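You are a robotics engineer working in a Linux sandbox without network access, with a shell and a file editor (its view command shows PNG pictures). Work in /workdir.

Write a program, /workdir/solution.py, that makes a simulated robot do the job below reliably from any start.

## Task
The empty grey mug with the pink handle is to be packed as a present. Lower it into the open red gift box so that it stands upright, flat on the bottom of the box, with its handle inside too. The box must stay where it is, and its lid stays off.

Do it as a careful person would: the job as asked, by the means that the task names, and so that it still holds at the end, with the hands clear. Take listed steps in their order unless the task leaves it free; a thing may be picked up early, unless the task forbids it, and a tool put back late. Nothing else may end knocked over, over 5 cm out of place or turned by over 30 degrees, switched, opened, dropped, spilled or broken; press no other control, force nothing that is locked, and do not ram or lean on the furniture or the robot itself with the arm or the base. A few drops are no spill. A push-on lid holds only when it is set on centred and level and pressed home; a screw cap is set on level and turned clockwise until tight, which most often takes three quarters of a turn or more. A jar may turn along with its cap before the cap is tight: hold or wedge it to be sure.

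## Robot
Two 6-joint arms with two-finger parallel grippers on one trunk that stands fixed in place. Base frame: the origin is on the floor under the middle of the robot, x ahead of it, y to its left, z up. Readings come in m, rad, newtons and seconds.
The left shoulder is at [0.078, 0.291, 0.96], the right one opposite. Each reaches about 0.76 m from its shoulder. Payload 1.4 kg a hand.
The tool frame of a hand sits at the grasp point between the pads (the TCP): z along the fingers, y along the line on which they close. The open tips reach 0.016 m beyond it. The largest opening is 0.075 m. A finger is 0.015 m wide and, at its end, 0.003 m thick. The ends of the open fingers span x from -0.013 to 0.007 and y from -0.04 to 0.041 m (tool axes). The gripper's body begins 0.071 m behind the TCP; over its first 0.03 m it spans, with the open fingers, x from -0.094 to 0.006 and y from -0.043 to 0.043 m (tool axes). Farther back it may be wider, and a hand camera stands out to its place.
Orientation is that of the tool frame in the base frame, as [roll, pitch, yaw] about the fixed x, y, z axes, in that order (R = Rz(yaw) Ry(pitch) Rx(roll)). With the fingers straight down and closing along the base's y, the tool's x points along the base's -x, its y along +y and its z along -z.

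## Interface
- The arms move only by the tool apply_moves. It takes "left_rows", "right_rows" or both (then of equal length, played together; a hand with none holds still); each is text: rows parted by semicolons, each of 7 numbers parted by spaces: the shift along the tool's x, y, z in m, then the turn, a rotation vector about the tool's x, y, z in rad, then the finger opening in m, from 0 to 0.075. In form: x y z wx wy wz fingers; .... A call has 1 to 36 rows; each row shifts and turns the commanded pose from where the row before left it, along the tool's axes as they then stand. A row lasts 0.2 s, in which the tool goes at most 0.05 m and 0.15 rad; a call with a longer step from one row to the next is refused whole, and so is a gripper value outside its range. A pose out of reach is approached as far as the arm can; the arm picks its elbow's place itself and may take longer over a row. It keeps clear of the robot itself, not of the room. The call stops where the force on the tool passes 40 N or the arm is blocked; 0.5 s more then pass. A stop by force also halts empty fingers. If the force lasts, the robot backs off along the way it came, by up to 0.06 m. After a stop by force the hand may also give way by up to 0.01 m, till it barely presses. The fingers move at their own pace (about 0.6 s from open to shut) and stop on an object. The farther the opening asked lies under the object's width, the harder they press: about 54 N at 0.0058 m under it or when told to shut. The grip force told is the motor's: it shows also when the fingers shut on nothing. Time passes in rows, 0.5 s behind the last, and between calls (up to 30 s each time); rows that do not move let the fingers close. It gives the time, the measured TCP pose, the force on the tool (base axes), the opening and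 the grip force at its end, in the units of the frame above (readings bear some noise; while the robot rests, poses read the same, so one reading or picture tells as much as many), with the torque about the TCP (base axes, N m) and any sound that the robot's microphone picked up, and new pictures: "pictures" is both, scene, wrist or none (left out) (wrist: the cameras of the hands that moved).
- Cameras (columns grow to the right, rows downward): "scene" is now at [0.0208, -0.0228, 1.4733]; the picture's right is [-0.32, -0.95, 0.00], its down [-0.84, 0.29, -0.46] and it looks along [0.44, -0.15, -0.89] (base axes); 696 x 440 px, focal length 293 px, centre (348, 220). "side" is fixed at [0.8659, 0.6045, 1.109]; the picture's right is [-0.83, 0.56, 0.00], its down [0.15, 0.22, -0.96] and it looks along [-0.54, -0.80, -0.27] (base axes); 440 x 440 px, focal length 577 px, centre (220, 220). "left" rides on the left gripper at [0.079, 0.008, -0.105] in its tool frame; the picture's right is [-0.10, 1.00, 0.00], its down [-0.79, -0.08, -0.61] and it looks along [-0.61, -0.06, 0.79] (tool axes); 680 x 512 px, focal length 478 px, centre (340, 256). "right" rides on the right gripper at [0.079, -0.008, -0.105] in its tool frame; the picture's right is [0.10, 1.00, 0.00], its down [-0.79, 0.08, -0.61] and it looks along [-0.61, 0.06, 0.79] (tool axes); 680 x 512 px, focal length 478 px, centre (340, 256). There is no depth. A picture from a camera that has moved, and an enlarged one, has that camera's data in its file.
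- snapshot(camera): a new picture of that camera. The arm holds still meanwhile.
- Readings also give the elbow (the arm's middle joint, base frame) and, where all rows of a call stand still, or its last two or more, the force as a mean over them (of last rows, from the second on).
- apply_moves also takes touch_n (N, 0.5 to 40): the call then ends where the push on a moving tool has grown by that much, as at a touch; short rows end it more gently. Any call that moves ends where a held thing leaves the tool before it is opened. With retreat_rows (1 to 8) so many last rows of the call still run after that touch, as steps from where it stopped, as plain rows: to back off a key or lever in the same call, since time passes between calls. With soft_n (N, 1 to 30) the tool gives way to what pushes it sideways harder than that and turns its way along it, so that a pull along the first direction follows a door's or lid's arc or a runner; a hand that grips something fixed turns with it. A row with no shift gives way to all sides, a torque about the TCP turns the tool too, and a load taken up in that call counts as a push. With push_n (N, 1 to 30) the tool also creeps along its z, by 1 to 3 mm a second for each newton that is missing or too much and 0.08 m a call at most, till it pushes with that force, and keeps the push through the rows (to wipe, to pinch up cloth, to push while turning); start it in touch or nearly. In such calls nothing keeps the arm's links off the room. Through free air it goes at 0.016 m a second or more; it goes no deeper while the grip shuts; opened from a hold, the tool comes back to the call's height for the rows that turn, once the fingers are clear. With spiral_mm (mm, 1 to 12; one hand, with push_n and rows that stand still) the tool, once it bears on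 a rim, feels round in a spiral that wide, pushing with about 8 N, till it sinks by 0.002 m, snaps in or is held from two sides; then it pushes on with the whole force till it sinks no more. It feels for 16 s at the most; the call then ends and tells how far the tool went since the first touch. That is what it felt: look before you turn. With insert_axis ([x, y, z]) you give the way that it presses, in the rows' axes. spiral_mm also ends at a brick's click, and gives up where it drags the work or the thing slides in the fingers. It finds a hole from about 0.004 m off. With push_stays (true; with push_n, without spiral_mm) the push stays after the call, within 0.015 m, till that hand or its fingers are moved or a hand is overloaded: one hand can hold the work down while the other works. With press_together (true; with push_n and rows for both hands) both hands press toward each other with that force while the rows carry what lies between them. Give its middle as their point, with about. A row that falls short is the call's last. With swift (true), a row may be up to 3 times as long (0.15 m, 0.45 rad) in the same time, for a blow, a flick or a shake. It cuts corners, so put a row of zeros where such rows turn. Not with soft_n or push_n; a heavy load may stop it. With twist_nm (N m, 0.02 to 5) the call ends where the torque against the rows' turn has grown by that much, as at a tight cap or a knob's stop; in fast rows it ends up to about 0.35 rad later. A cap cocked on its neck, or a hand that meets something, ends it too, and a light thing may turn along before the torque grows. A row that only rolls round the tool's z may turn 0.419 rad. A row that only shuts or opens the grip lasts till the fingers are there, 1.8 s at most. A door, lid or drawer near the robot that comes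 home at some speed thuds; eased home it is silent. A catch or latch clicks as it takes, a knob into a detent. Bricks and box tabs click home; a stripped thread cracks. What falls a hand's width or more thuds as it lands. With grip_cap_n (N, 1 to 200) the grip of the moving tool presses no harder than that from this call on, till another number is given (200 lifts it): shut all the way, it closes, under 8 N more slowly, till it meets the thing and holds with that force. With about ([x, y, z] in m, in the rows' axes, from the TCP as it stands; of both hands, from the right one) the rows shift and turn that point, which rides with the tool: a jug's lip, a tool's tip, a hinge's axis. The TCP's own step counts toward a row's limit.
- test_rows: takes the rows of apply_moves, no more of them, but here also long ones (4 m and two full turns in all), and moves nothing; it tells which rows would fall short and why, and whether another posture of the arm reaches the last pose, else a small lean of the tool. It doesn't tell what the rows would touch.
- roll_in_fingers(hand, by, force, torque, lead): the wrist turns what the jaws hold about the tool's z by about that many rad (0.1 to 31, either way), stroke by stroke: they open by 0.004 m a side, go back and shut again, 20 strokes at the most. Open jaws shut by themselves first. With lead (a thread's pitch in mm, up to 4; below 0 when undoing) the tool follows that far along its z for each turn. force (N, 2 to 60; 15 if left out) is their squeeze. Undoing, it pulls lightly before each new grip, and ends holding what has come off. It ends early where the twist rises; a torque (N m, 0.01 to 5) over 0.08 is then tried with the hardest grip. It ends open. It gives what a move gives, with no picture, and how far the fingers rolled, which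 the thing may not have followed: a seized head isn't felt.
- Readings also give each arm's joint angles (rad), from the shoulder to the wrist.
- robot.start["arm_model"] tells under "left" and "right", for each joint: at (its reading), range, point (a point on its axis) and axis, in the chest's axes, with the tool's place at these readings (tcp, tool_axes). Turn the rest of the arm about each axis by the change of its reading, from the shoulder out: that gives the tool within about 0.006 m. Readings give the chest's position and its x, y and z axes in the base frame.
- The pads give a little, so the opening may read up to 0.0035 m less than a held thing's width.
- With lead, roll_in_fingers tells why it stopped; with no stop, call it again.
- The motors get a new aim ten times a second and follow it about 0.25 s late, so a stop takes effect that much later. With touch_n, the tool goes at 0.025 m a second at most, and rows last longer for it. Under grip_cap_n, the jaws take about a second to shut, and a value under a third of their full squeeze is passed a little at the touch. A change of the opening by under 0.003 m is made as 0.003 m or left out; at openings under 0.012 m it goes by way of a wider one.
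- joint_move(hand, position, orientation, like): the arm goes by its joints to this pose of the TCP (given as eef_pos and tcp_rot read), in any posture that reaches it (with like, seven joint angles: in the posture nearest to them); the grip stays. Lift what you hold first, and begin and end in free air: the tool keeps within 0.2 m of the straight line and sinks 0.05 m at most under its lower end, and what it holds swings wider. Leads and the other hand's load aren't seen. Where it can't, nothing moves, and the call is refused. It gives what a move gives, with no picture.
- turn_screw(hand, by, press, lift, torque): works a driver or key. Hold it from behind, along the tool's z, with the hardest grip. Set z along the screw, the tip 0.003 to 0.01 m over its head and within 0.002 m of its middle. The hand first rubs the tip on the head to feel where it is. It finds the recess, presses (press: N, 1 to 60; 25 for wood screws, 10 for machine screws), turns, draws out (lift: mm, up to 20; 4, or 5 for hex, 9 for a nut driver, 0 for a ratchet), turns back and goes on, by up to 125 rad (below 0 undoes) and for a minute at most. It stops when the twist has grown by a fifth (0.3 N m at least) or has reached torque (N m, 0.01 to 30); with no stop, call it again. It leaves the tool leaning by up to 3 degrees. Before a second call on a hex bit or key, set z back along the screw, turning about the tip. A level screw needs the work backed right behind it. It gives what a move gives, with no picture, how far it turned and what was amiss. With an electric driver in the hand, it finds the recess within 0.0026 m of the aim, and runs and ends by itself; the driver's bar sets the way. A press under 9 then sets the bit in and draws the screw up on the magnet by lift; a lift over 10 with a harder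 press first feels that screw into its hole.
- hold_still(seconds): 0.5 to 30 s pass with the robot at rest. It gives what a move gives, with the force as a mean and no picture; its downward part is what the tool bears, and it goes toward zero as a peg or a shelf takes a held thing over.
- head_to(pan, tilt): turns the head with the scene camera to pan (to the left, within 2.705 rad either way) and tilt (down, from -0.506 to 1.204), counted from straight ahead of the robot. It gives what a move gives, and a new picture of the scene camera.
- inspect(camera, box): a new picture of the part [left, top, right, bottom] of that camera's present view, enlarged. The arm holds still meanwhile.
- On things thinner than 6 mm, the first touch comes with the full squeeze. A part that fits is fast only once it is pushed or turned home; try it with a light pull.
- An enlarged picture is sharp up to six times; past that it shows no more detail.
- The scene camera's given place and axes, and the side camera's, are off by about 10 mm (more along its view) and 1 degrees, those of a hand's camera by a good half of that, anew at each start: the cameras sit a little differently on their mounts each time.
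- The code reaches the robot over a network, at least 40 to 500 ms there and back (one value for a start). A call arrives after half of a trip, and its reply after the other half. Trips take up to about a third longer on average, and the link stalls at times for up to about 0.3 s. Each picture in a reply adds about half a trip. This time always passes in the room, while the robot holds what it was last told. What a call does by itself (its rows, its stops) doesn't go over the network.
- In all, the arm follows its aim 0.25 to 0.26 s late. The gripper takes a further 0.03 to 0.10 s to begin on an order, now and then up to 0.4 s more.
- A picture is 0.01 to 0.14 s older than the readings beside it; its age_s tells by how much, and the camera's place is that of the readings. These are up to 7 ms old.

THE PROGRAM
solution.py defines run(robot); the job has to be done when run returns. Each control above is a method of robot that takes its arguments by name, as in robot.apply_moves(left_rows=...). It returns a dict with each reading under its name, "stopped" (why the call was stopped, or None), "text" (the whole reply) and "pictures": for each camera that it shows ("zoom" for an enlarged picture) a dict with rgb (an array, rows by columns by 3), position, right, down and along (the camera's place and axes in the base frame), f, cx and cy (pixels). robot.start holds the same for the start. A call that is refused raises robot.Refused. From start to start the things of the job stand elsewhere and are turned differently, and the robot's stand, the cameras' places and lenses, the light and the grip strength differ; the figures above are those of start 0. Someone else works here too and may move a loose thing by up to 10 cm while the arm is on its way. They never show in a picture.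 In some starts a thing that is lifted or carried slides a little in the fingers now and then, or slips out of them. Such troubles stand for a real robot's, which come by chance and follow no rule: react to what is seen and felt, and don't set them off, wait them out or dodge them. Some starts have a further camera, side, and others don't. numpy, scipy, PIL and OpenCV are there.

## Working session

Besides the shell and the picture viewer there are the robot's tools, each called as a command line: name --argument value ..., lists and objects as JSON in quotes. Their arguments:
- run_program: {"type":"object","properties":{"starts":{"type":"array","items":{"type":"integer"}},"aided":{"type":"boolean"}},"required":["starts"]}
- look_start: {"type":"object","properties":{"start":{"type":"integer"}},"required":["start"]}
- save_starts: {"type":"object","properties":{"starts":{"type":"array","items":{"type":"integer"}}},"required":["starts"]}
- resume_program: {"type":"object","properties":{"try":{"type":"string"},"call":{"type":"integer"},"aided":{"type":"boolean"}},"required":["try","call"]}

Start 0 reads:
clock: 0.0
left_eef_pos: [0.2983, 0.1516, 1.004]
left_tcp_rot: [3.14, 0.007, 3.138]
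left_wrist_force: [0.1, -0.7, -0.1]
left_torque: [-0.01, 0.01, 0.02]
left_grip_width: 0.075
left_finger_force: 0.0
left_joint angles: [0.487, 0.178, 0.0, 1.534, 1.424, 1.576, 0.483]
left_elbow: [0.1191, 0.2691, 1.22]
right_eef_pos: [0.36, -0.1598, 0.9408]
right_tcp_rot: [3.134, 0.0, -3.14]
right_wrist_force: [0.0, 0.0, 0.1]
right_torque: [0.0, -0.03, 0.01]
right_grip_width: 0.075
right_finger_force: 0.1
right_joint angles: [0.384, 0.389, 0.0, 1.515, 1.236, 1.566, 0.382]
right_elbow: [0.1711, -0.2551, 1.2041]
chest position: [0.0001, 0.0001, 0.9601]
chest axes: [[1.0, -0.0002, 0.0], [0.0002, 1.0, 0.0], [0.0, 0.0, 1.0]]
head pan, tilt: [-0.328, 1.091]
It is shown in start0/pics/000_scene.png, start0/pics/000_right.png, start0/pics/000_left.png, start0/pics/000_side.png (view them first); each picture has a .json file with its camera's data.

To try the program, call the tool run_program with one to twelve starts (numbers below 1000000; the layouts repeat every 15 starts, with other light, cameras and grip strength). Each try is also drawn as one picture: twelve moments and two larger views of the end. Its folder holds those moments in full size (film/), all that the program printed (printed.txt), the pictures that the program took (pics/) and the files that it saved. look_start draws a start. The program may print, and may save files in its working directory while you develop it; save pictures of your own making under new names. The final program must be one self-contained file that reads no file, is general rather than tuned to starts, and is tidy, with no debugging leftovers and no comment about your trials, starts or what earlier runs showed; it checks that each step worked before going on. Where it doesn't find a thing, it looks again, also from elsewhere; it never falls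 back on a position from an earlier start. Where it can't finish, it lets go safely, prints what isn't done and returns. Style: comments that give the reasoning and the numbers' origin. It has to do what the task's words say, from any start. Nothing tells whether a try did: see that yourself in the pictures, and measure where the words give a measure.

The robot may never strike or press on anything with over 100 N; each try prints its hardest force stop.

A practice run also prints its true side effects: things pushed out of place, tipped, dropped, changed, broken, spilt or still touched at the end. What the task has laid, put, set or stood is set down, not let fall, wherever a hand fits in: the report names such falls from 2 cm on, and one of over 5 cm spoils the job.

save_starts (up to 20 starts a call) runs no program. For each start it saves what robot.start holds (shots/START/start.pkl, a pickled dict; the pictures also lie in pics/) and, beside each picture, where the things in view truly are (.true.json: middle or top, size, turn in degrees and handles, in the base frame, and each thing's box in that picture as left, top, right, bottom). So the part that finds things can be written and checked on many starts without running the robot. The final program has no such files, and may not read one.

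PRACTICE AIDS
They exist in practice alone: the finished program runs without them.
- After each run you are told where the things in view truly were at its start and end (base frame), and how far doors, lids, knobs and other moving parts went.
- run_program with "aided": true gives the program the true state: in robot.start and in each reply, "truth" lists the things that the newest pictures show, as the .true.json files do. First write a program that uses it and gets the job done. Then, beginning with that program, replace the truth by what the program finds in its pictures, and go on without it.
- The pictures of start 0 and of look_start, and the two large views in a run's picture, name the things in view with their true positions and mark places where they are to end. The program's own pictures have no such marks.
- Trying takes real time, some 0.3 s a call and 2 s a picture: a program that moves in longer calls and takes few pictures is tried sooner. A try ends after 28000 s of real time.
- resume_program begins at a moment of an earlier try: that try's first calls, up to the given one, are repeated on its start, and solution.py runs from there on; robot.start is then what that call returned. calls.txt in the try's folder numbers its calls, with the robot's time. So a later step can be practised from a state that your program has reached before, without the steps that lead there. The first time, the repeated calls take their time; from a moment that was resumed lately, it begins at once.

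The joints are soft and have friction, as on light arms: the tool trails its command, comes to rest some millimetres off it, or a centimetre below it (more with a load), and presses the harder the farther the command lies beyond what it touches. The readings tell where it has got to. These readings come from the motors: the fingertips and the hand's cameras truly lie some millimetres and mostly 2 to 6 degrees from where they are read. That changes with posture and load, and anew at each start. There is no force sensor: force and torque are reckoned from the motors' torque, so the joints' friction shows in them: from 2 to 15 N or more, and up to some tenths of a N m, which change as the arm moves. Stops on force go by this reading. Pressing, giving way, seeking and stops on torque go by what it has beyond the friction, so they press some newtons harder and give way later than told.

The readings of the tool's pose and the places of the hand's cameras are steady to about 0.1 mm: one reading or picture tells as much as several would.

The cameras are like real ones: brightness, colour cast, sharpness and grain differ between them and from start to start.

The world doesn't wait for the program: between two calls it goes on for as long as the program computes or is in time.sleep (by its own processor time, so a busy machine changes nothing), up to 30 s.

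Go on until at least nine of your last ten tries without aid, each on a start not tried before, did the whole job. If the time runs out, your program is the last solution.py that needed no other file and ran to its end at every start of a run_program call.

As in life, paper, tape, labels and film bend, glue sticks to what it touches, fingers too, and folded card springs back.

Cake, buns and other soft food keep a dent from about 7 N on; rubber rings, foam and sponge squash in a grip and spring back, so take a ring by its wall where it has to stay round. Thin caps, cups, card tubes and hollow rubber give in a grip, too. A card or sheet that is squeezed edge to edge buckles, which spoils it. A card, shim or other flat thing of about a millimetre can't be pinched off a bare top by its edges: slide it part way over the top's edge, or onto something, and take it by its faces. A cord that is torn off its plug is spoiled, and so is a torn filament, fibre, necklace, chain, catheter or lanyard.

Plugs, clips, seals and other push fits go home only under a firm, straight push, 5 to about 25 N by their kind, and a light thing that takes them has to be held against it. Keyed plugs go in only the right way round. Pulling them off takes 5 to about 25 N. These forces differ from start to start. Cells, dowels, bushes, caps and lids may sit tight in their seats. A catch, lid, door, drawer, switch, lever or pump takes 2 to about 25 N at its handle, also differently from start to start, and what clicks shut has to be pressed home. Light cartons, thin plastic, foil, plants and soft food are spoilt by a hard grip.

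```bash
cd /workdir; ls -laR . | head -60; for f in start0/pics/*.json; do echo $f; cat $f; echo; done; nproc; free -g; python3 -c "import numpy, scipy, cv2, PIL; print(numpy.__version__, scipy.__version__, cv2.__version__, PIL.__version__)"; python3 --version
```

```text
.:
total 16
drwxr-xr-x  4 agent agent 4096 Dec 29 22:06 .
drwxr-xr-x 22 root  root  4096 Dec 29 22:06 ..
drwxr-xr-x  2 agent agent 4096 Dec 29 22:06 pics
drwxr-xr-x  3 agent agent 4096 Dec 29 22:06 start0

./pics:
total 8
drwxr-xr-x 2 agent agent 4096 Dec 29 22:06 .
drwxr-xr-x 4 agent agent 4096 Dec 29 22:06 ..

./start0:
total 12
drwxr-xr-x 3 agent agent 4096 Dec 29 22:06 .
drwxr-xr-x 4 agent agent 4096 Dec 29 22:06 ..
drwxr-xr-x 2 agent agent 4096 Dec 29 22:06 pics

./start0/pics:
total 1612
drwxr-xr-x 2 agent agent   4096 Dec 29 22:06 .
drwxr-xr-x 3 agent agent   4096 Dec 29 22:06 ..
-rw-r--r-- 1 agent agent    194 Jan  1  1970 000_left.json
-rw-r--r-- 1 agent agent 496225 Jan  1  1970 000_left.png
-rw-r--r-- 1 agent agent    199 Jan  1  1970 000_right.json
-rw-r--r-- 1 agent agent 435778 Jan  1  1970 000_right.png
-rw-r--r-- 1 agent agent    199 Jan  1  1970 000_scene.json
-rw-r--r-- 1 agent agent 427651 Jan  1  1970 000_scene.png
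-rw-r--r-- 1 agent agent    196 Jan  1  1970 000_side.json
-rw-r--r-- 1 agent agent 255302 Jan  1  1970 000_side.png
start0/pics/000_left.json
{"position": [0.218, 0.1596, 1.108], "right": [0.1021, 0.9948, 0.0021], "down": [0.7826, -0.0816, 0.617], "along": [0.614, -0.0614, -0.7869], "f": 478.0, "cx": 340.0, "cy": 256.0, "age_s": 0.03}
start0/pics/000_right.json
{"position": [0.2809, -0.1682, 1.0456], "right": [-0.0985, 0.9951, 0.0059], "down": [0.7873, 0.0743, 0.6122], "along": [0.6088, 0.0649, -0.7907], "f": 478.0, "cx": 340.0, "cy": 256.0, "age_s": 0.032}
start0/pics/000_scene.json
{"position": [0.0208, -0.0228, 1.4733], "right": [-0.3228, -0.9465, 0.0], "down": [-0.8399, 0.2864, -0.461], "along": [0.4364, -0.1488, -0.8874], "f": 292.7, "cx": 348.0, "cy": 220.0, "age_s": 0.032}
start0/pics/000_side.json
{"position": [0.8659, 0.6045, 1.109], "right": [-0.8271, 0.562, 0.0], "down": [0.1499, 0.2206, -0.9638], "along": [-0.5416, -0.7972, -0.2667], "f": 576.9, "cx": 220.0, "cy": 220.0, "age_s": 0.022}
2
               total        used        free      shared  buff/cache   available
Mem:               3           0           3           0           0           3
Swap:              0           0           0
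2.3.5 1.16.1 4.12.0 12.3.0
Python 3.13.15
```

View /workdir/start0/pics/000_scene.png

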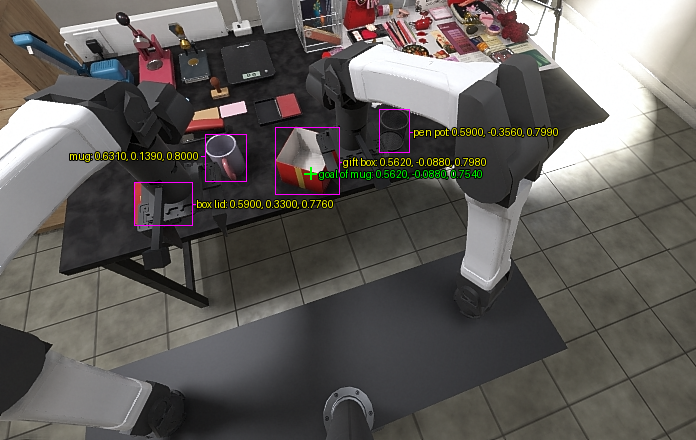

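View /workdir/start0/pics/000_right.png

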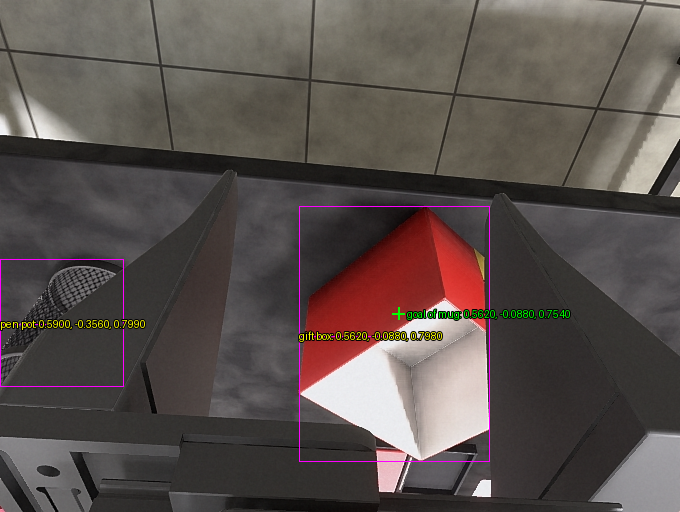

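View /workdir/start0/pics/000_left.png

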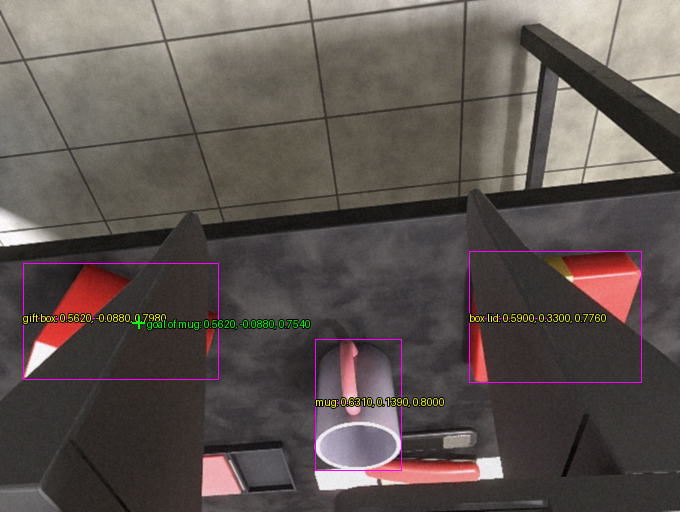

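View /workdir/start0/pics/000_side.png

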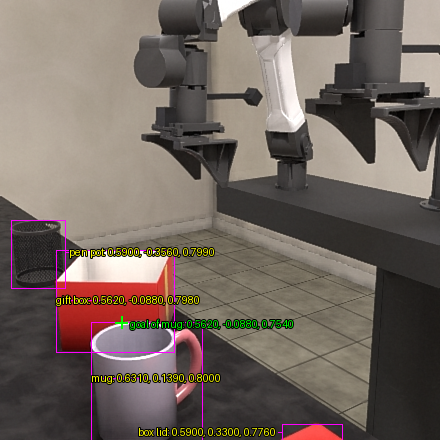

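save_starts --starts '[0,1,2,3,4,5,6,7,8,9,10,11,12,13,14]'

```text
shots/0: start.pkl, pics/000_scene.true.json, pics/000_right.true.json, pics/000_left.true.json, pics/000_side.true.json
shots/1: start.pkl, pics/000_scene.true.json, pics/000_right.true.json, pics/000_left.true.json, pics/000_side.true.json
shots/2: start.pkl, pics/000_scene.true.json, pics/000_right.true.json, pics/000_left.true.json, pics/000_side.true.json
shots/3: start.pkl, pics/000_scene.true.json, pics/000_right.true.json, pics/000_left.true.json, pics/000_side.true.json
shots/4: start.pkl, pics/000_scene.true.json, pics/000_right.true.json, pics/000_left.true.json, pics/000_side.true.json
shots/5: start.pkl, pics/000_scene.true.json, pics/000_right.true.json, pics/000_left.true.json, pics/000_side.true.json
shots/6: start.pkl, pics/000_scene.true.json, pics/000_right.true.json, pics/000_left.true.json, pics/000_side.true.json
shots/7: start.pkl, pics/000_scene.true.json, pics/000_right.true.json, pics/000_left.true.json, pics/000_side.true.json
shots/8: start.pkl, pics/000_scene.true.json, pics/000_right.true.json, pics/000_left.true.json, pics/000_side.true.json
shots/9: start.pkl, pics/000_scene.true.json, pics/000_right.true.json, pics/000_left.true.json, pics/000_side.true.json
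shots/10: start.pkl, pics/000_scene.true.json, pics/000_right.true.json, pics/000_left.true.json, pics/000_side.true.json
shots/11: start.pkl, pics/000_scene.true.json, pics/000_right.true.json, pics/000_left.true.json, pics/000_side.true.json
shots/12: start.pkl, pics/000_scene.true.json, pics/000_right.true.json, pics/000_left.true.json, pics/000_side.true.json
shots/13: start.pkl, pics/000_scene.true.json, pics/000_right.true.json, pics/000_left.true.json, pics/000_side.true.json
shots/14: start.pkl, pics/000_scene.true.json, pics/000_right.true.json, pics/000_left.true.json, pics/000_side.true.json
```

```bash
cd /workdir; ls shots/0 shots/0/pics; cat shots/0/pics/000_scene.true.json; echo; python3 -c "
import pickle
d=pickle.load(open('shots/0/start.pkl','rb'))
for k,v in d.items():
    if k=='pictures':
        for c,p in v.items(): print(c,{a:(b.shape if a=='rgb' else b) for a,b in p.items()})
    else: print(k,repr(v))
"
```

```text
shots/0:
pics
start.pkl

shots/0/pics:
000_left.json
000_left.png
000_left.true.json
000_right.json
000_right.png
000_right.true.json
000_scene.json
000_scene.png
000_scene.true.json
000_side.json
000_side.png
000_side.true.json
{"time_s": 0.0, "things": [{"name": "mug", "centre": [0.631, 0.139, 0.8], "size": [0.119, 0.08, 0.1], "yaw": 161.0, "tilt": 0, "foot_top_z": [0.75, 0.85], "box": [205, 134, 246, 181]}, {"name": "gift box", "top": [0.562, -0.088, 0.754], "size": [0.124, 0.124], "yaw": 52.0}, {"name": "gift box", "centre": [0.562, -0.088, 0.798], "size": [0.131, 0.131, 0.097], "yaw": 52.0, "tilt": 0, "foot_top_z": [0.75, 0.847], "box": [275, 127, 339, 194]}, {"name": "pen pot", "centre": [0.59, -0.356, 0.799], "size": [0.08, 0.08, 0.098], "yaw": -90.0, "tilt": 0, "foot_top_z": [0.75, 0.848], "box": [379, 109, 409, 152]}, {"name":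 "box lid", "centre": [0.59, 0.33, 0.776], "size": [0.139, 0.139, 0.052], "yaw": -90.0, "tilt": 0, "foot_top_z": [0.75, 0.802], "box": [134, 182, 192, 225]}]}
stopped None
text 'clock: 0.0\nleft_eef_pos: [0.2983, 0.1516, 1.004]\nleft_tcp_rot: [3.14, 0.007, 3.138]\nleft_wrist_force: [0.1, -0.7, -0.1]\nleft_torque: [-0.01, 0.01, 0.02]\nleft_grip_width: 0.075\nleft_finger_force: 0.0\nleft_joint angles: [0.487, 0.178, 0.0, 1.534, 1.424, 1.576, 0.483]\nleft_elbow: [0.1191, 0.2691, 1.22]\nright_eef_pos: [0.36, -0.1598, 0.9408]\nright_tcp_rot: [3.134, 0.0, -3.14]\nright_wrist_force: [0.0, 0.0, 0.1]\nright_torque: [0.0, -0.03, 0.01]\nright_grip_width: 0.075\nright_finger_force: 0.1\nright_joint angles: [0.384, 0.389, 0.0, 1.515, 1.236, 1.566, 0.382]\nright_elbow: [0.1711, -0.2551, 1.2041]\nchest position: [0.0001, 0.0001, 0.9601]\nchest axes: [[1.0, -0.0002, 0.0], [0.0002, 1.0, 0.0], [0.0, 0.0, 1.0]]\nhead pan, tilt: [-0.328, 1.091]'
clock 0.0
left_eef_pos [0.2983, 0.1516, 1.004]
left_tcp_rot [3.14, 0.007, 3.138]
left_wrist_force [0.1, -0.7, -0.1]
left_torque [-0.01, 0.01, 0.02]
left_grip_width 0.075
left_finger_force 0.0
left_joint angles [0.487, 0.178, 0.0, 1.534, 1.424, 1.576, 0.483]
left_elbow [0.1191, 0.2691, 1.22]
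right_eef_pos [0.36, -0.1598, 0.9408]
right_tcp_rot [3.134, 0.0, -3.14]
right_wrist_force [0.0, 0.0, 0.1]
right_torque [0.0, -0.03, 0.01]
right_grip_width 0.075
right_finger_force 0.1
right_joint angles [0.384, 0.389, 0.0, 1.515, 1.236, 1.566, 0.382]
right_elbow [0.1711, -0.2551, 1.2041]
chest position [0.0001, 0.0001, 0.9601]
chest axes [[1.0, -0.0002, 0.0], [0.0002, 1.0, 0.0], [0.0, 0.0, 1.0]]
head pan, tilt [-0.328, 1.091]
scene {'position': array([ 0.0208, -0.0228,  1.4733]), 'right': array([-0.3228, -0.9465,  0.    ]), 'down': array([-0.8399,  0.2864, -0.461 ]), 'along': array([ 0.4364, -0.1488, -0.8874]), 'f': 292.7, 'cx': 348.0, 'cy': 220.0, 'age_s': 0.032, 'rgb': (440, 696, 3)}
right {'position': array([ 0.2809, -0.1682,  1.0456]), 'right': array([-0.0985,  0.9951,  0.0059]), 'down': array([0.7873, 0.0743, 0.6122]), 'along': array([ 0.6088,  0.0649, -0.7907]), 'f': 478.0, 'cx': 340.0, 'cy': 256.0, 'age_s': 0.032, 'rgb': (512, 680, 3)}
left {'position': array([0.218 , 0.1596, 1.108 ]), 'right': array([0.1021, 0.9948, 0.0021]), 'down': array([ 0.7826, -0.0816,  0.617 ]), 'along': array([ 0.614 , -0.0614, -0.7869]), 'f': 478.0, 'cx': 340.0, 'cy': 256.0, 'age_s': 0.03, 'rgb': (512, 680, 3)}
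side {'position': array([0.8659, 0.6045, 1.109 ]), 'right': array([-0.8271,  0.562 ,  0.    ]), 'down': array([ 0.1499,  0.2206, -0.9638]), 'along': array([-0.5416, -0.7972, -0.2667]), 'f': 576.9, 'cx': 220.0, 'cy': 220.0, 'age_s': 0.022, 'rgb': (440, 440, 3)}
arm_model {'left': {'at': [0.48677, 0.17802, 0.0, 1.53484, 1.42401, 1.57533, 0.48328], 'range': [[-2.58309, 3.01942], [-1.53589, 2.05949], [0.0, 0.0], [0.03491, 3.05433], [-1.53589, 1.53589], [0.03491, 3.10669], [-2.05949, 2.05949]], 'point': [[0.06, 0.3, -0.0409], [0.0777, 0.2906, 0.0], [0.0777, 0.2906, 0.0], [0.119, 0.2688, 0.2598], [0.3409, 0.1514, 0.2845], [0.3761, 0.1327, 0.2107], [0.3414, 0.1513, 0.1752]], 'axis': [[0.0, 0.0, -1.0], [0.4677, 0.8839, 0.0], [0.0, 0.0, 0.0], [0.4677, 0.8839, 0.0], [0.4677, 0.8839, 0.0], [0.8839, -0.4677, 0.0047], [-0.0063, -0.0018, 1.0]], 'slides': [False, False, False, False, False, False, False], 'tcp': [0.2982, 0.1517, 0.044], 'tool_axes': [[-1.0, 0.0033, -0.0063], [0.0033, 1.0, 0.0019], [0.0063, 0.0018, -1.0]]}, 'right': {'at': [0.38485, 0.38903, 0.0, 1.51442, 1.23639, 1.56486, 0.38275], 'range': [[-2.58309, 3.01942], [-1.53589, 2.05949], [0.0, 0.0], [0.03491, 3.05433], [-1.53589, 1.53589], [0.03491, 3.10669], [-2.05949, 2.05949]], 'point': [[0.06, -0.3, -0.0409], [0.0785, -0.2925, 0.0], [0.0785, -0.2925, 0.0], [0.1713, -0.2549, 0.2443], [0.4041, -0.1606, 0.2209], [0.4409, -0.1458, 0.147], [0.4042, -0.1604, 0.1117]], 'axis': [[0.0, 0.0, 1.0], [-0.3754, 0.9269, 0.0], [0.0, 0.0, 0.0], [-0.3754, 0.9269, 0.0], [-0.3754, 0.9269, 0.0], [-0.9269, -0.3754, -0.0017], [-0.0006, 0.0061, -1.0]], 'slides': [False, False, False, False, False, False, False], 'tcp': [0.3602, -0.1596, -0.0193], 'tool_axes': [[-1.0, -0.002, 0.0006], [-0.002, 1.0, 0.0061], [-0.0006, 0.0061, -1.0]]}}
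```

```bash
cd /workdir; cat > show_truth.py <<'E'
import json,glob,pickle,sys
for s in (sys.argv[1:] or range(15)):
    d=pickle.load(open(f'shots/{s}/start.pkl','rb'))
    th={}
    for f in glob.glob(f'shots/{s}/pics/*.true.json'):
        for t in json.load(open(f))['things']:
            th[(t['name'],'top' in t)]=t
    print('---',s,list(d['pictures']),d['head pan, tilt'],d['left_eef_pos'],d['right_eef_pos'],d['chest position'], d['pictures']['scene']['f'],d['pictures']['left']['f'])
    for k,t in sorted(th.items()):
        print('   ',k[0],t.get('centre',t.get('top')),t['size'],t['yaw'],t.get('foot_top_z'))
E
python3 show_truth.py
python3 -c "
import cv2,numpy as np
ims=[cv2.imread(f'shots/{s}/pics/000_scene.png') for s in range(15)]
ims.append(ims[0]*0)
for k in range(2):
    cv2.imwrite(f'pics/m{k}.png',np.vstack([np.hstack(ims[k*8+i*2:k*8+i*2+2]) for i in range(4)]))
"
```

```text
--- 0 ['scene', 'right', 'left', 'side'] [-0.328, 1.091] [0.2983, 0.1516, 1.004] [0.36, -0.1598, 0.9408] [0.0001, 0.0001, 0.9601] 292.7 478.0
    box lid [0.59, 0.33, 0.776] [0.139, 0.139, 0.052] -90.0 [0.75, 0.802]
    gift box [0.562, -0.088, 0.798] [0.131, 0.131, 0.097] 52.0 [0.75, 0.847]
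    gift box [0.562, -0.088, 0.754] [0.124, 0.124] 52.0 None
    mug [0.631, 0.139, 0.8] [0.119, 0.08, 0.1] 161.0 [0.75, 0.85]
    pen pot [0.59, -0.356, 0.799] [0.08, 0.08, 0.098] -90.0 [0.75, 0.848]
--- 1 ['scene', 'right', 'left', 'side'] [-0.269, 0.768] [0.3685, 0.1393, 0.9409] [0.3082, -0.1247, 1.0005] [-0.0001, -0.0, 0.9601] 283.4 478.0
    box lid [0.64, 0.28, 0.776] [0.139, 0.139, 0.052] -90.0 [0.75, 0.802]
    gift box [0.592, -0.109, 0.798] [0.131, 0.131, 0.097] -150.0 [0.75, 0.847]
    mug [0.667, 0.09, 0.8] [0.119, 0.08, 0.1] -133.0 [0.75, 0.85]
--- 2 ['scene', 'right', 'left', 'side'] [-0.12, 0.984] [0.2701, 0.4501, 1.002] [0.3645, -0.1486, 0.9411] [0.0002, 0.0001, 0.9599] 298.7 478.0
    box lid [0.54, 0.33, 0.776] [0.139, 0.139, 0.052] -90.0 [0.75, 0.802]
    gift box [0.609, -0.204, 0.798] [0.131, 0.131, 0.097] -179.0 [0.75, 0.847]
    mug [0.475, 0.152, 0.8] [0.119, 0.08, 0.1] 71.0 [0.75, 0.85]
    pen pot [0.54, -0.501, 0.799] [0.08, 0.08, 0.098] -90.0 [0.75, 0.848]
--- 3 ['scene', 'right', 'left', 'side'] [-0.246, 1.086] [0.3929, 0.4066, 0.9399] [0.3154, -0.3864, 0.9971] [0.0, -0.0, 0.9601] 316.6 478.0
    box lid [0.59, 0.28, 0.776] [0.139, 0.139, 0.052] -90.0 [0.75, 0.802]
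    gift box [0.599, -0.411, 0.798] [0.131, 0.131, 0.097] 46.0 [0.75, 0.847]
    mug [0.509, -0.052, 0.8] [0.119, 0.08, 0.1] -131.0 [0.75, 0.85]
    pen pot [0.59, -0.571, 0.799] [0.08, 0.08, 0.098] -90.0 [0.75, 0.848]
--- 4 ['scene', 'right', 'left', 'side'] [-0.229, 0.923] [0.3605, 0.1627, 0.9414] [0.3335, -0.2096, 0.9407] [-0.0, -0.0, 0.9601] 309.2 478.0
    box lid [0.64, 0.38, 0.776] [0.139, 0.139, 0.052] -90.0 [0.75, 0.802]
    gift box [0.653, -0.156, 0.798] [0.131, 0.131, 0.097] -41.0 [0.75, 0.847]
    mug [0.634, 0.052, 0.8] [0.119, 0.08, 0.1] -112.0 [0.75, 0.85]
    pen pot [0.701, -0.35, 0.799] [0.08, 0.08, 0.098] -90.0 [0.75, 0.848]
--- 5 ['scene', 'right', 'left', 'side'] [-0.34, 0.768] [0.3032, 0.1406, 0.9689] [0.3583, -0.1659, 0.9411] [0.0002, -0.0, 0.9601] 273.8 478.0
    box lid [0.64, 0.33, 0.776] [0.139, 0.139, 0.052] -90.0 [0.75, 0.802]
    gift box [0.643, -0.128, 0.798] [0.131, 0.131, 0.097] -88.0 [0.75, 0.847]
    mug [0.617, 0.091, 0.8] [0.119, 0.08, 0.1] 33.0 [0.75, 0.85]
    pen pot [0.688, -0.4, 0.799] [0.08, 0.08, 0.098] -90.0 [0.75, 0.848]
--- 6 ['scene', 'right', 'left', 'side'] [-0.155, 0.859] [0.2678, 0.4542, 1.0041] [0.3559, -0.1719, 0.9411] [-0.0001, 0.0, 0.96] 317.6 478.0
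    box lid [0.59, 0.38, 0.776] [0.139, 0.139, 0.052] -90.0 [0.75, 0.802]
    gift box [0.581, -0.166, 0.798] [0.131, 0.131, 0.097] 164.0 [0.75, 0.847]
    mug [0.632, 0.111, 0.8] [0.119, 0.08, 0.1] -91.0 [0.75, 0.85]
    pen pot [0.634, -0.35, 0.799] [0.08, 0.08, 0.098] -90.0 [0.75, 0.848]
--- 7 ['scene', 'right', 'left', 'side'] [-0.302, 1.011] [0.3512, 0.1769, 0.9641] [0.3133, -0.111, 0.9412] [-0.0001, -0.0002, 0.9601] 277.7 478.0
    box lid [0.54, 0.38, 0.776] [0.139, 0.139, 0.052] -90.0 [0.75, 0.802]
    gift box [0.529, -0.164, 0.798] [0.131, 0.131, 0.097] 121.0 [0.75, 0.847]
    mug [0.477, 0.16, 0.8] [0.119, 0.08, 0.1] 153.0 [0.75, 0.85]
    pen pot [0.54, -0.319, 0.799] [0.08, 0.08, 0.098] -90.0 [0.75, 0.848]Traceback (most recent call last):
  File "/workdir/show_truth.py", line 10, in <module>
    print('   ',k[0],t.get('centre',t.get('top')),t['size'],t['yaw'],t.get('foot_top_z'))
                                                  ~^^^^^^^^
KeyError: 'size'
```

View /workdir/pics/m0.png

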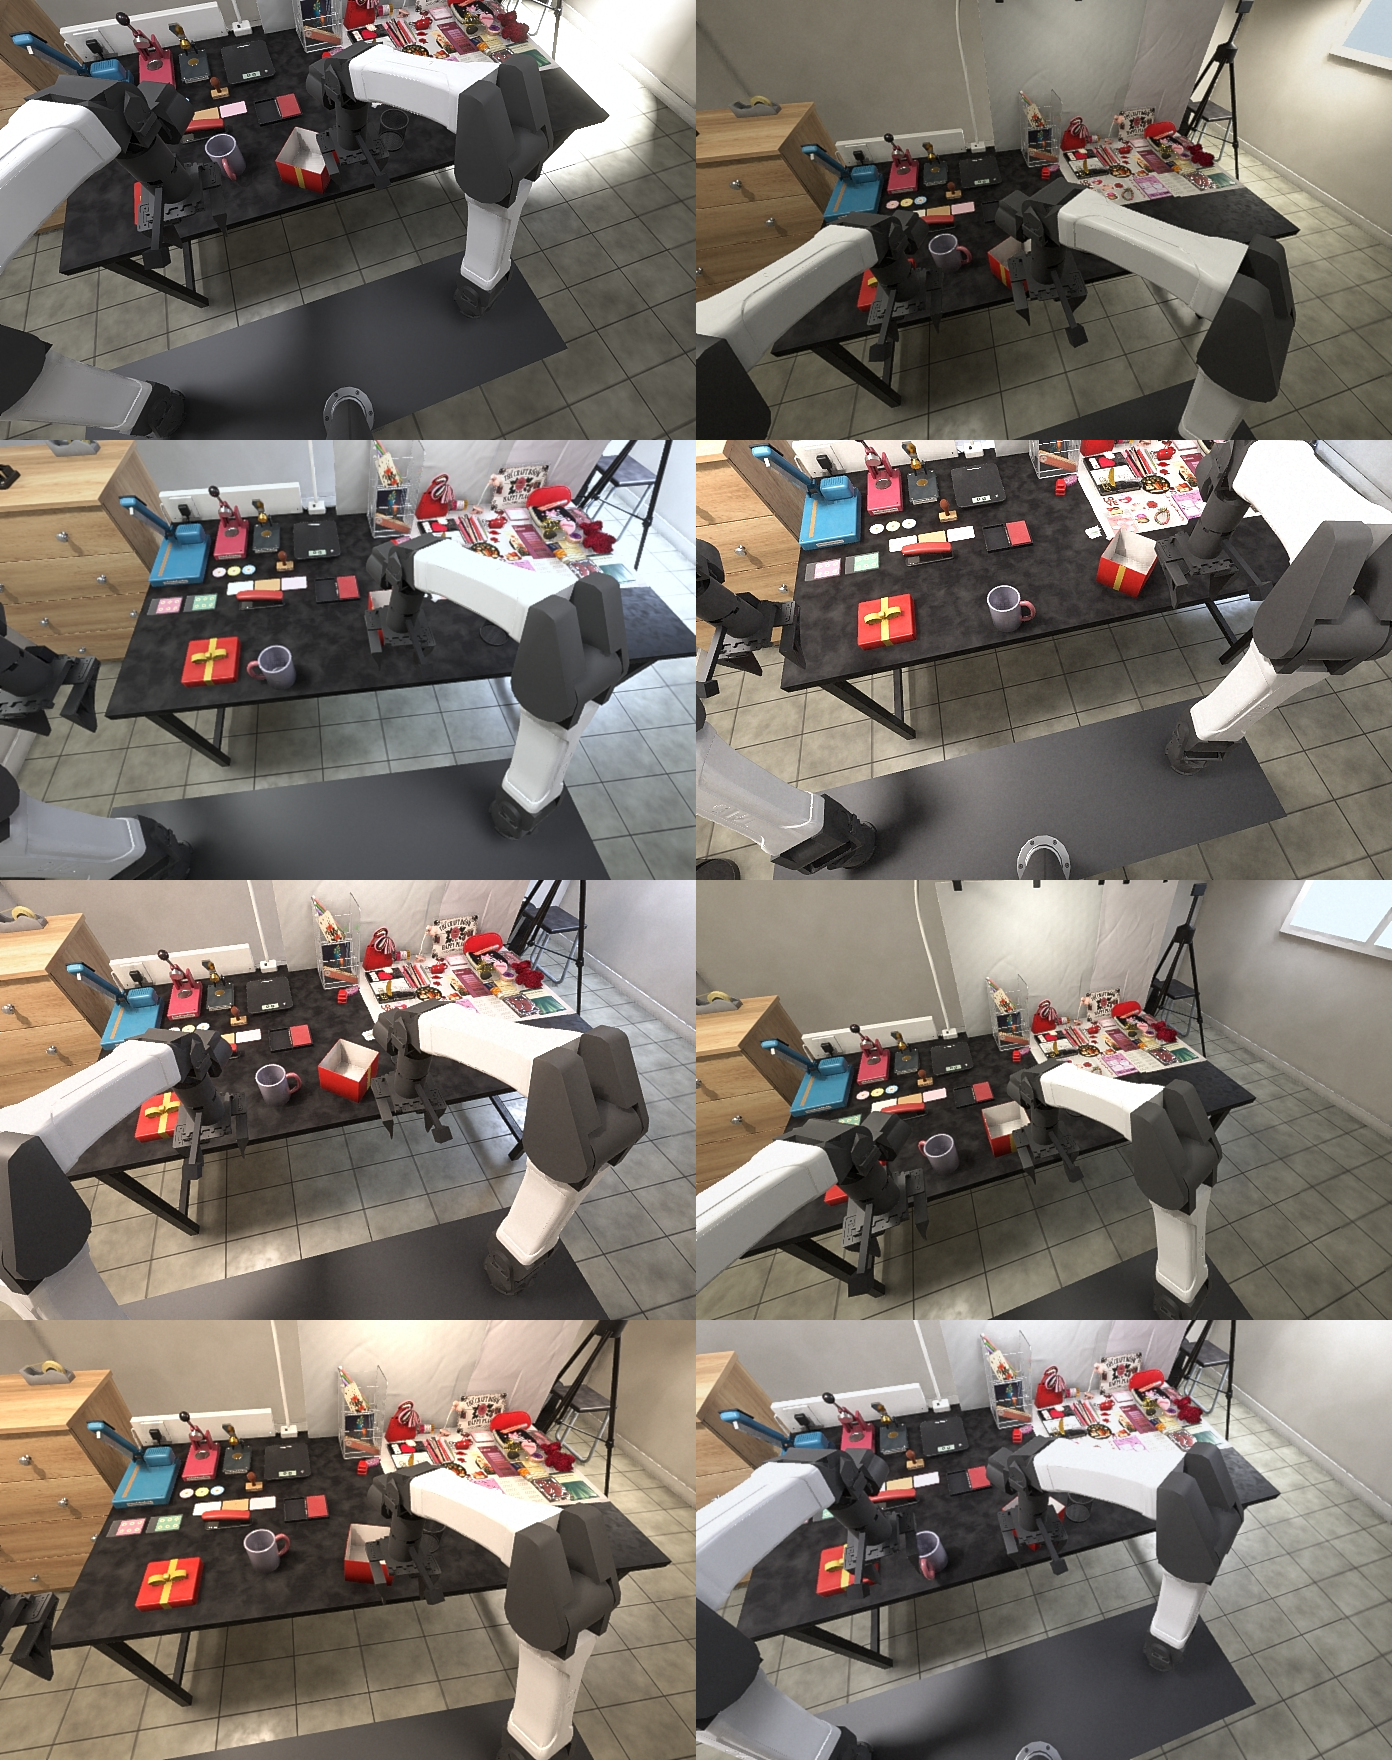

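View /workdir/pics/m1.png

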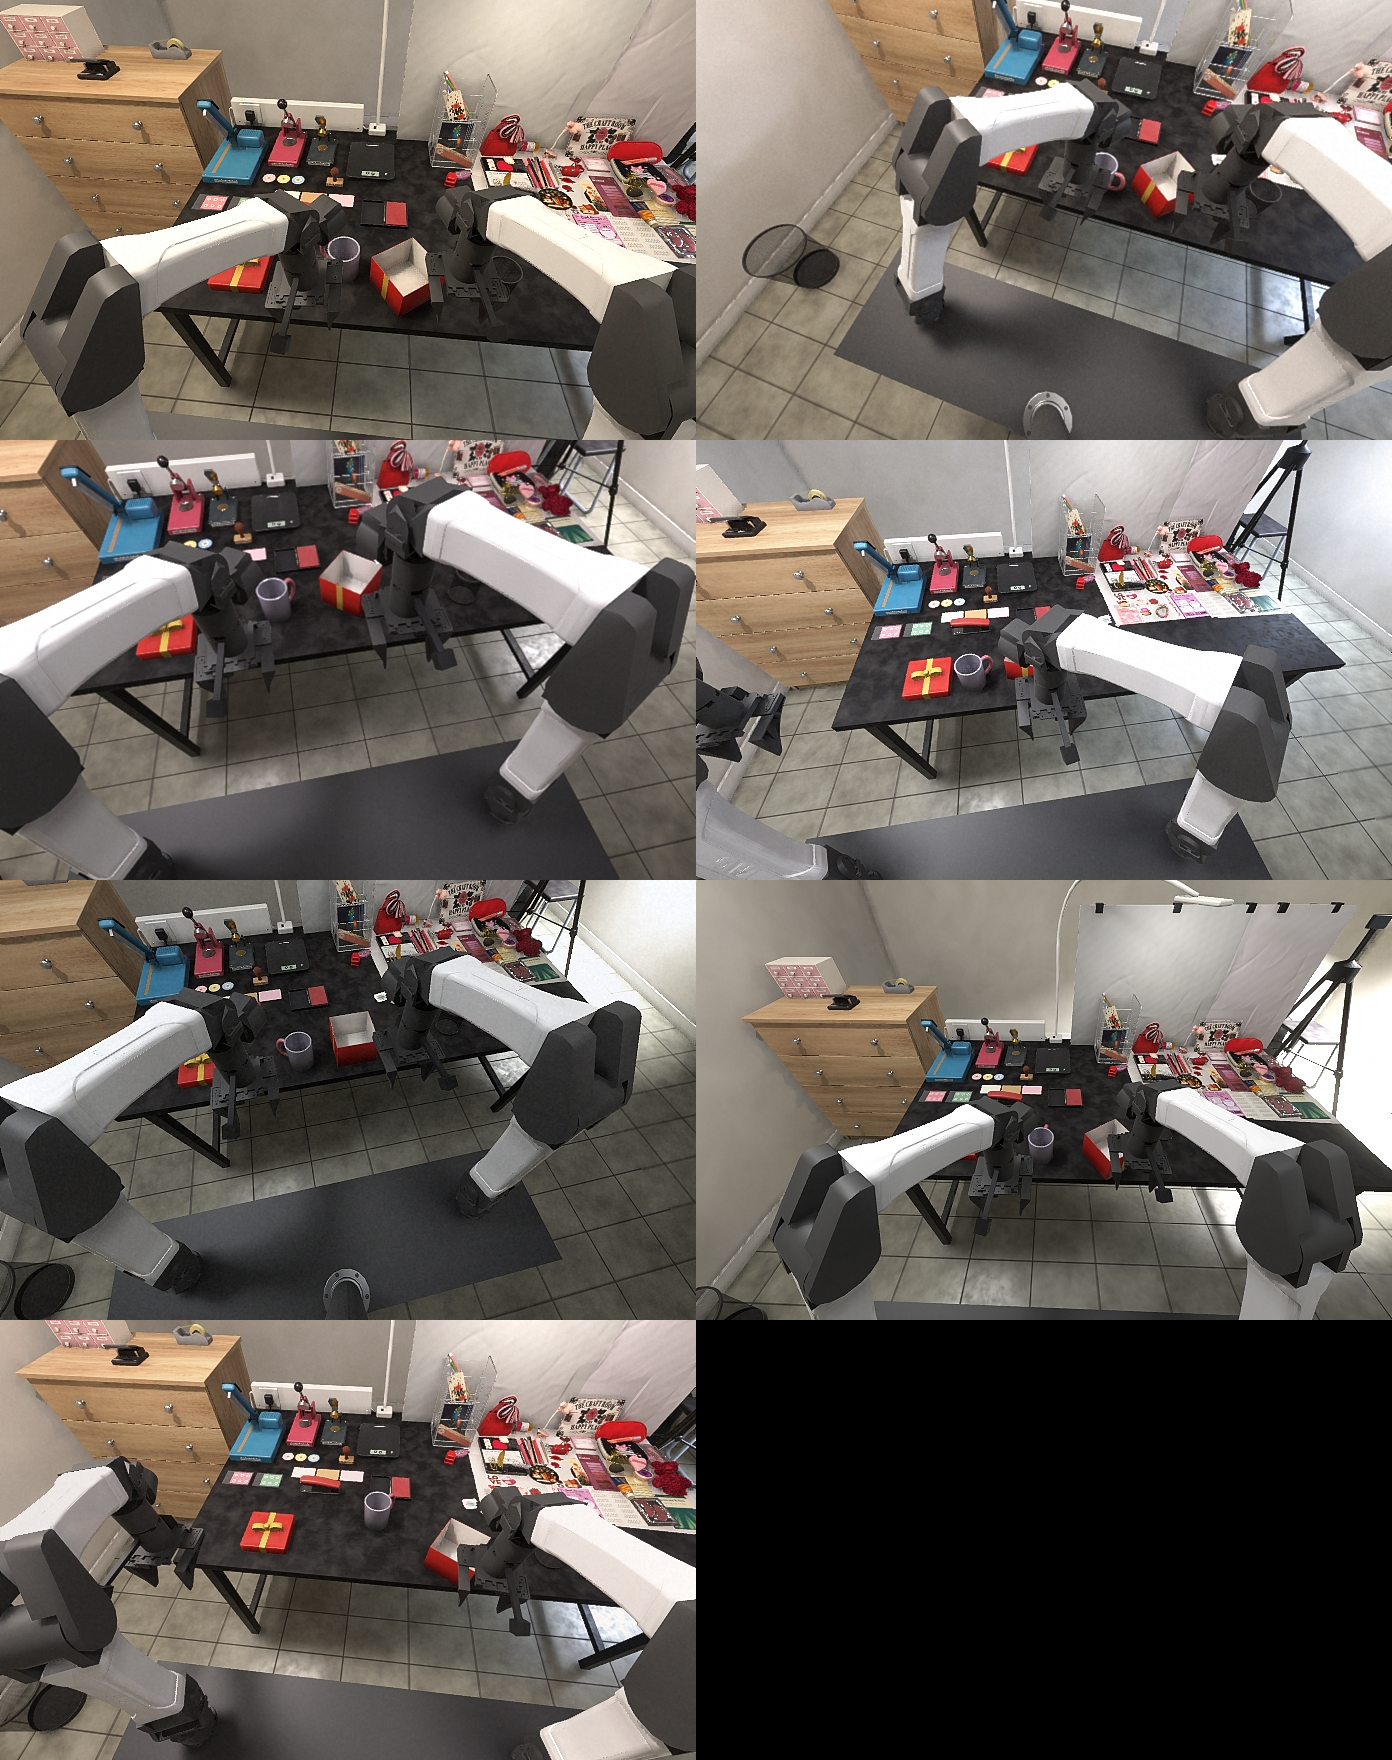

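```bash
cd /workdir; cat > show_truth.py <<'E'
import json,glob,pickle,sys
for s in (sys.argv[1:] or range(15)):
    d=pickle.load(open(f'shots/{s}/start.pkl','rb'))
    th={}
    for f in glob.glob(f'shots/{s}/pics/*.true.json'):
        for t in json.load(open(f))['things']:
            th[(t['name'],'top' in t)]=t
    print('---',s,list(d['pictures']),d['left_eef_pos'],d['right_eef_pos'],d['pictures']['scene']['position'])
    for k,t in sorted(th.items()):
        if k[0] in('mug','gift box','pen pot') and not k[1] : print('   ',k[0],t.get('centre',t.get('top')),t.get('size'),t.get('yaw'),t.get('foot_top_z'))
        elif k[0] not in ('box lid','gift box'): print('   ',t)
E
python3 show_truth.py 7 8 9 10 11 12 13 14
```

```text
--- 7 ['scene', 'right', 'left', 'side'] [0.3512, 0.1769, 0.9641] [0.3133, -0.111, 0.9412] [ 0.0276 -0.0229  1.4793]
    gift box [0.529, -0.164, 0.798] [0.131, 0.131, 0.097] 121.0 [0.75, 0.847]
    mug [0.477, 0.16, 0.8] [0.119, 0.08, 0.1] 153.0 [0.75, 0.85]
    pen pot [0.54, -0.319, 0.799] [0.08, 0.08, 0.098] -90.0 [0.75, 0.848]
    {'name': 'stapler arm', 'centre': [0.755, 0.248, 0.791], 'handles': [[0.755, 0.29, 0.806]], 'moves': 'turns', 'axis': [-1.0, 0.0, 0.0], 'pivot': [0.755, 0.191, 0.774], 'now': -0.0, 'shut_open': [0.0, 9.0]}
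--- 8 ['scene', 'right', 'left', 'side'] [0.3158, 0.1071, 0.9401] [0.351, -0.1803, 0.941] [0.0454 0.0087 1.4964]
    gift box [0.53, -0.105, 0.798] [0.131, 0.131, 0.097] -144.0 [0.75, 0.847]
    mug [0.576, 0.069, 0.8] [0.119, 0.08, 0.1] 40.0 [0.75, 0.85]
    pen pot [0.54, -0.337, 0.799] [0.08, 0.08, 0.098] -90.0 [0.75, 0.848]
--- 9 ['scene', 'right', 'left', 'side'] [0.3262, 0.0733, 0.9417] [0.3529, -0.1764, 0.9607] [0.023  0.0225 1.475 ]
    gift box [0.595, -0.158, 0.798] [0.131, 0.131, 0.097] -137.0 [0.75, 0.847]
    mug [0.557, 0.02, 0.8] [0.119, 0.08, 0.1] -127.0 [0.75, 0.85]
    pen pot [0.625, -0.4, 0.799] [0.08, 0.08, 0.098] -90.0 [0.75, 0.848]
--- 10 ['scene', 'right', 'left', 'side'] [0.3115, 0.1214, 0.9622] [0.2934, -0.1597, 1.0144] [ 0.031  -0.0142  1.4805]
    mug [0.677, 0.061, 0.8] [0.119, 0.08, 0.1] -70.0 [0.75, 0.85]
--- 11 ['scene', 'right', 'left', 'side'] [0.3158, 0.5429, 0.9404] [0.2638, -0.0662, 0.9768] [ 0.0374 -0.0133  1.4877]
    gift box [0.6, -0.055, 0.798] [0.131, 0.131, 0.097] 69.0 [0.75, 0.847]
    mug [0.566, 0.118, 0.8] [0.119, 0.08, 0.1] -78.0 [0.75, 0.85]
--- 12 ['scene', 'right', 'left', 'side'] [0.3112, 0.1187, 0.9661] [0.3254, -0.222, 0.9744] [ 0.0252 -0.016   1.4753]
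    gift box [0.617, -0.163, 0.798] [0.131, 0.131, 0.097] 1.0 [0.75, 0.847]
    mug [0.611, 0.026, 0.8] [0.119, 0.08, 0.1] 42.0 [0.75, 0.85]
--- 13 ['scene', 'right', 'left', 'side'] [0.3155, 0.1066, 0.9412] [0.3824, -0.1881, 0.9409] [0.0483 0.0032 1.5023]
    gift box [0.598, -0.191, 0.798] [0.131, 0.131, 0.097] 122.0 [0.75, 0.847]
    mug [0.612, 0.029, 0.8] [0.119, 0.08, 0.1] -35.0 [0.75, 0.85]
    pen pot [0.712, -0.4, 0.799] [0.08, 0.08, 0.098] -90.0 [0.75, 0.848]
--- 14 ['scene', 'right', 'left', 'side'] [0.2904, 0.4174, 0.9642] [0.3212, -0.2281, 0.9402] [0.0361 0.0087 1.4853]
    gift box [0.546, -0.244, 0.798] [0.131, 0.131, 0.097] 149.0 [0.75, 0.847]
    mug [0.686, -0.023, 0.8] [0.119, 0.08, 0.1] -64.0 [0.75, 0.85]
    pen pot [0.59, -0.53, 0.799] [0.08, 0.08, 0.098] -90.0 [0.75, 0.848]
```

```bash
mkdir -p /workdir/dev; cd /workdir; cat > dev/lib0.py <<'E'
import numpy as np, time, pickle
from scipy.spatial.transform import Rotation as Rot
np.set_printoptions(precision=4, suppress=True, linewidth=160)
def rv(v): return Rot.from_rotvec(v).as_matrix()
def vr(R): return Rot.from_matrix(R).as_rotvec()
def pose(r,h): return np.array(r[h+'_eef_pos']), Rot.from_euler('xyz',r[h+'_tcp_rot']).as_matrix()
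DOWN=np.diag([-1.,1,-1])
def toolR(az,tilt,roll=0): return rv([0,0,az])@rv([0,-tilt,0])@DOWN@rv([0,0,roll])
def rows(p0,R0,p1,R1,g,step=0.04,turn=0.12,n=None):
    w=vr(R0.T@R1)
    n=n or max(1,int(np.ceil(max(np.linalg.norm(p1-p0)/step,np.linalg.norm(w)/turn))))
    out=[];R=R0
    for i in range(n):
        out.append(list(R.T@(p1-p0)/n)+list(w/n)+[g]); R=R@rv(w/n)
    return out
def txt(rs): return '; '.join(' '.join('%.5f'%v for v in r) for r in rs)
class B:
    def __init__(s,robot):
        s.robot=robot; s.r=robot.start
        s.cmd={h:pose(s.r,h) for h in('left','right')}
        s.g={h:s.r[h+'_grip_width'] for h in s.cmd}
    def go(s,h,p,R,g=None,step=0.04,turn=0.12,**k):
        p=np.array(p,float)
        if g is not None: s.g[h]=g
        rs=rows(*s.cmd[h],p,R,min(s.g[h],0.075),step,turn)
        while rs:
            s.r=s.robot.apply_moves(**{h+'_rows':txt(rs[:36])},**k); rs=rs[36:]
        s.cmd[h]=(p,R); pm,Rm=pose(s.r,h)
        print(h,'cmd',p,'err mm',(pm-p)*1e3,'deg',np.degrees(vr(Rm@R.T)),'F',s.r[h+'_wrist_force'],'w',s.r[h+'_grip_width'],s.r['stopped'],'t',s.r['clock'])
        return s.r
E
cat > dev/e1.py <<'E'
def run(robot):
    b=B(robot)
    print(robot.start.get('truth'))
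    r=b.go('left',[0.25,0.45,1.0],toolR(0.3,0)); print(r['text']); print(r.keys())
    b.go('right',[0.25,-0.45,1.0],toolR(-0.3,0))
    for i in range(3): b.go('right',[0.25,-0.45,1.0],toolR(-0.3,0))
    r=robot.head_to(pan=-0.1,tilt=0.87); print(r['text'])
    r=robot.inspect(camera='scene',box=[220,140,460,290]); print(r['text'],{k:(v.shape if k=='rgb' else v) for k,v in r['pictures']['zoom'].items()})
    r=robot.inspect(camera='scene',box=[220,160,336,260]); print(r['text'],{k:(v.shape if k=='rgb' else v) for k,v in r['pictures']['zoom'].items()})
    r=robot.inspect(camera='scene',box=[310,170,400,260]); print({k:(v.shape if k=='rgb' else v) for k,v in r['pictures']['zoom'].items()})
    b.go('right',[0.40,-0.05,1.0],toolR(0.6,0.7))
    b.go('right',[0.50,0.05,1.0],toolR(0.6,0.7))
    for d in (0.002,0.002,0.002,0.002,-0.002,-0.002,-0.002,-0.002):
        b.go('right',b.cmd['right'][0]+[0,d,0],toolR(0.6,0.7))
    robot.snapshot(camera='right'); robot.snapshot(camera='side'); robot.snapshot(camera='scene')
    print(robot.test_rows(right_rows='0 0 0.3 0 0 0 0.075'))
    b.go('right',[0.50,0.05,1.0],toolR(0.6,0.7),0.0)
    b.go('right',[0.50,0.05,1.0],toolR(0.6,0.7),0.0,pictures='both')
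    robot.snapshot(camera='side')
E
cat dev/lib0.py dev/e1.py > solution.py
```

```text
(no output)
```

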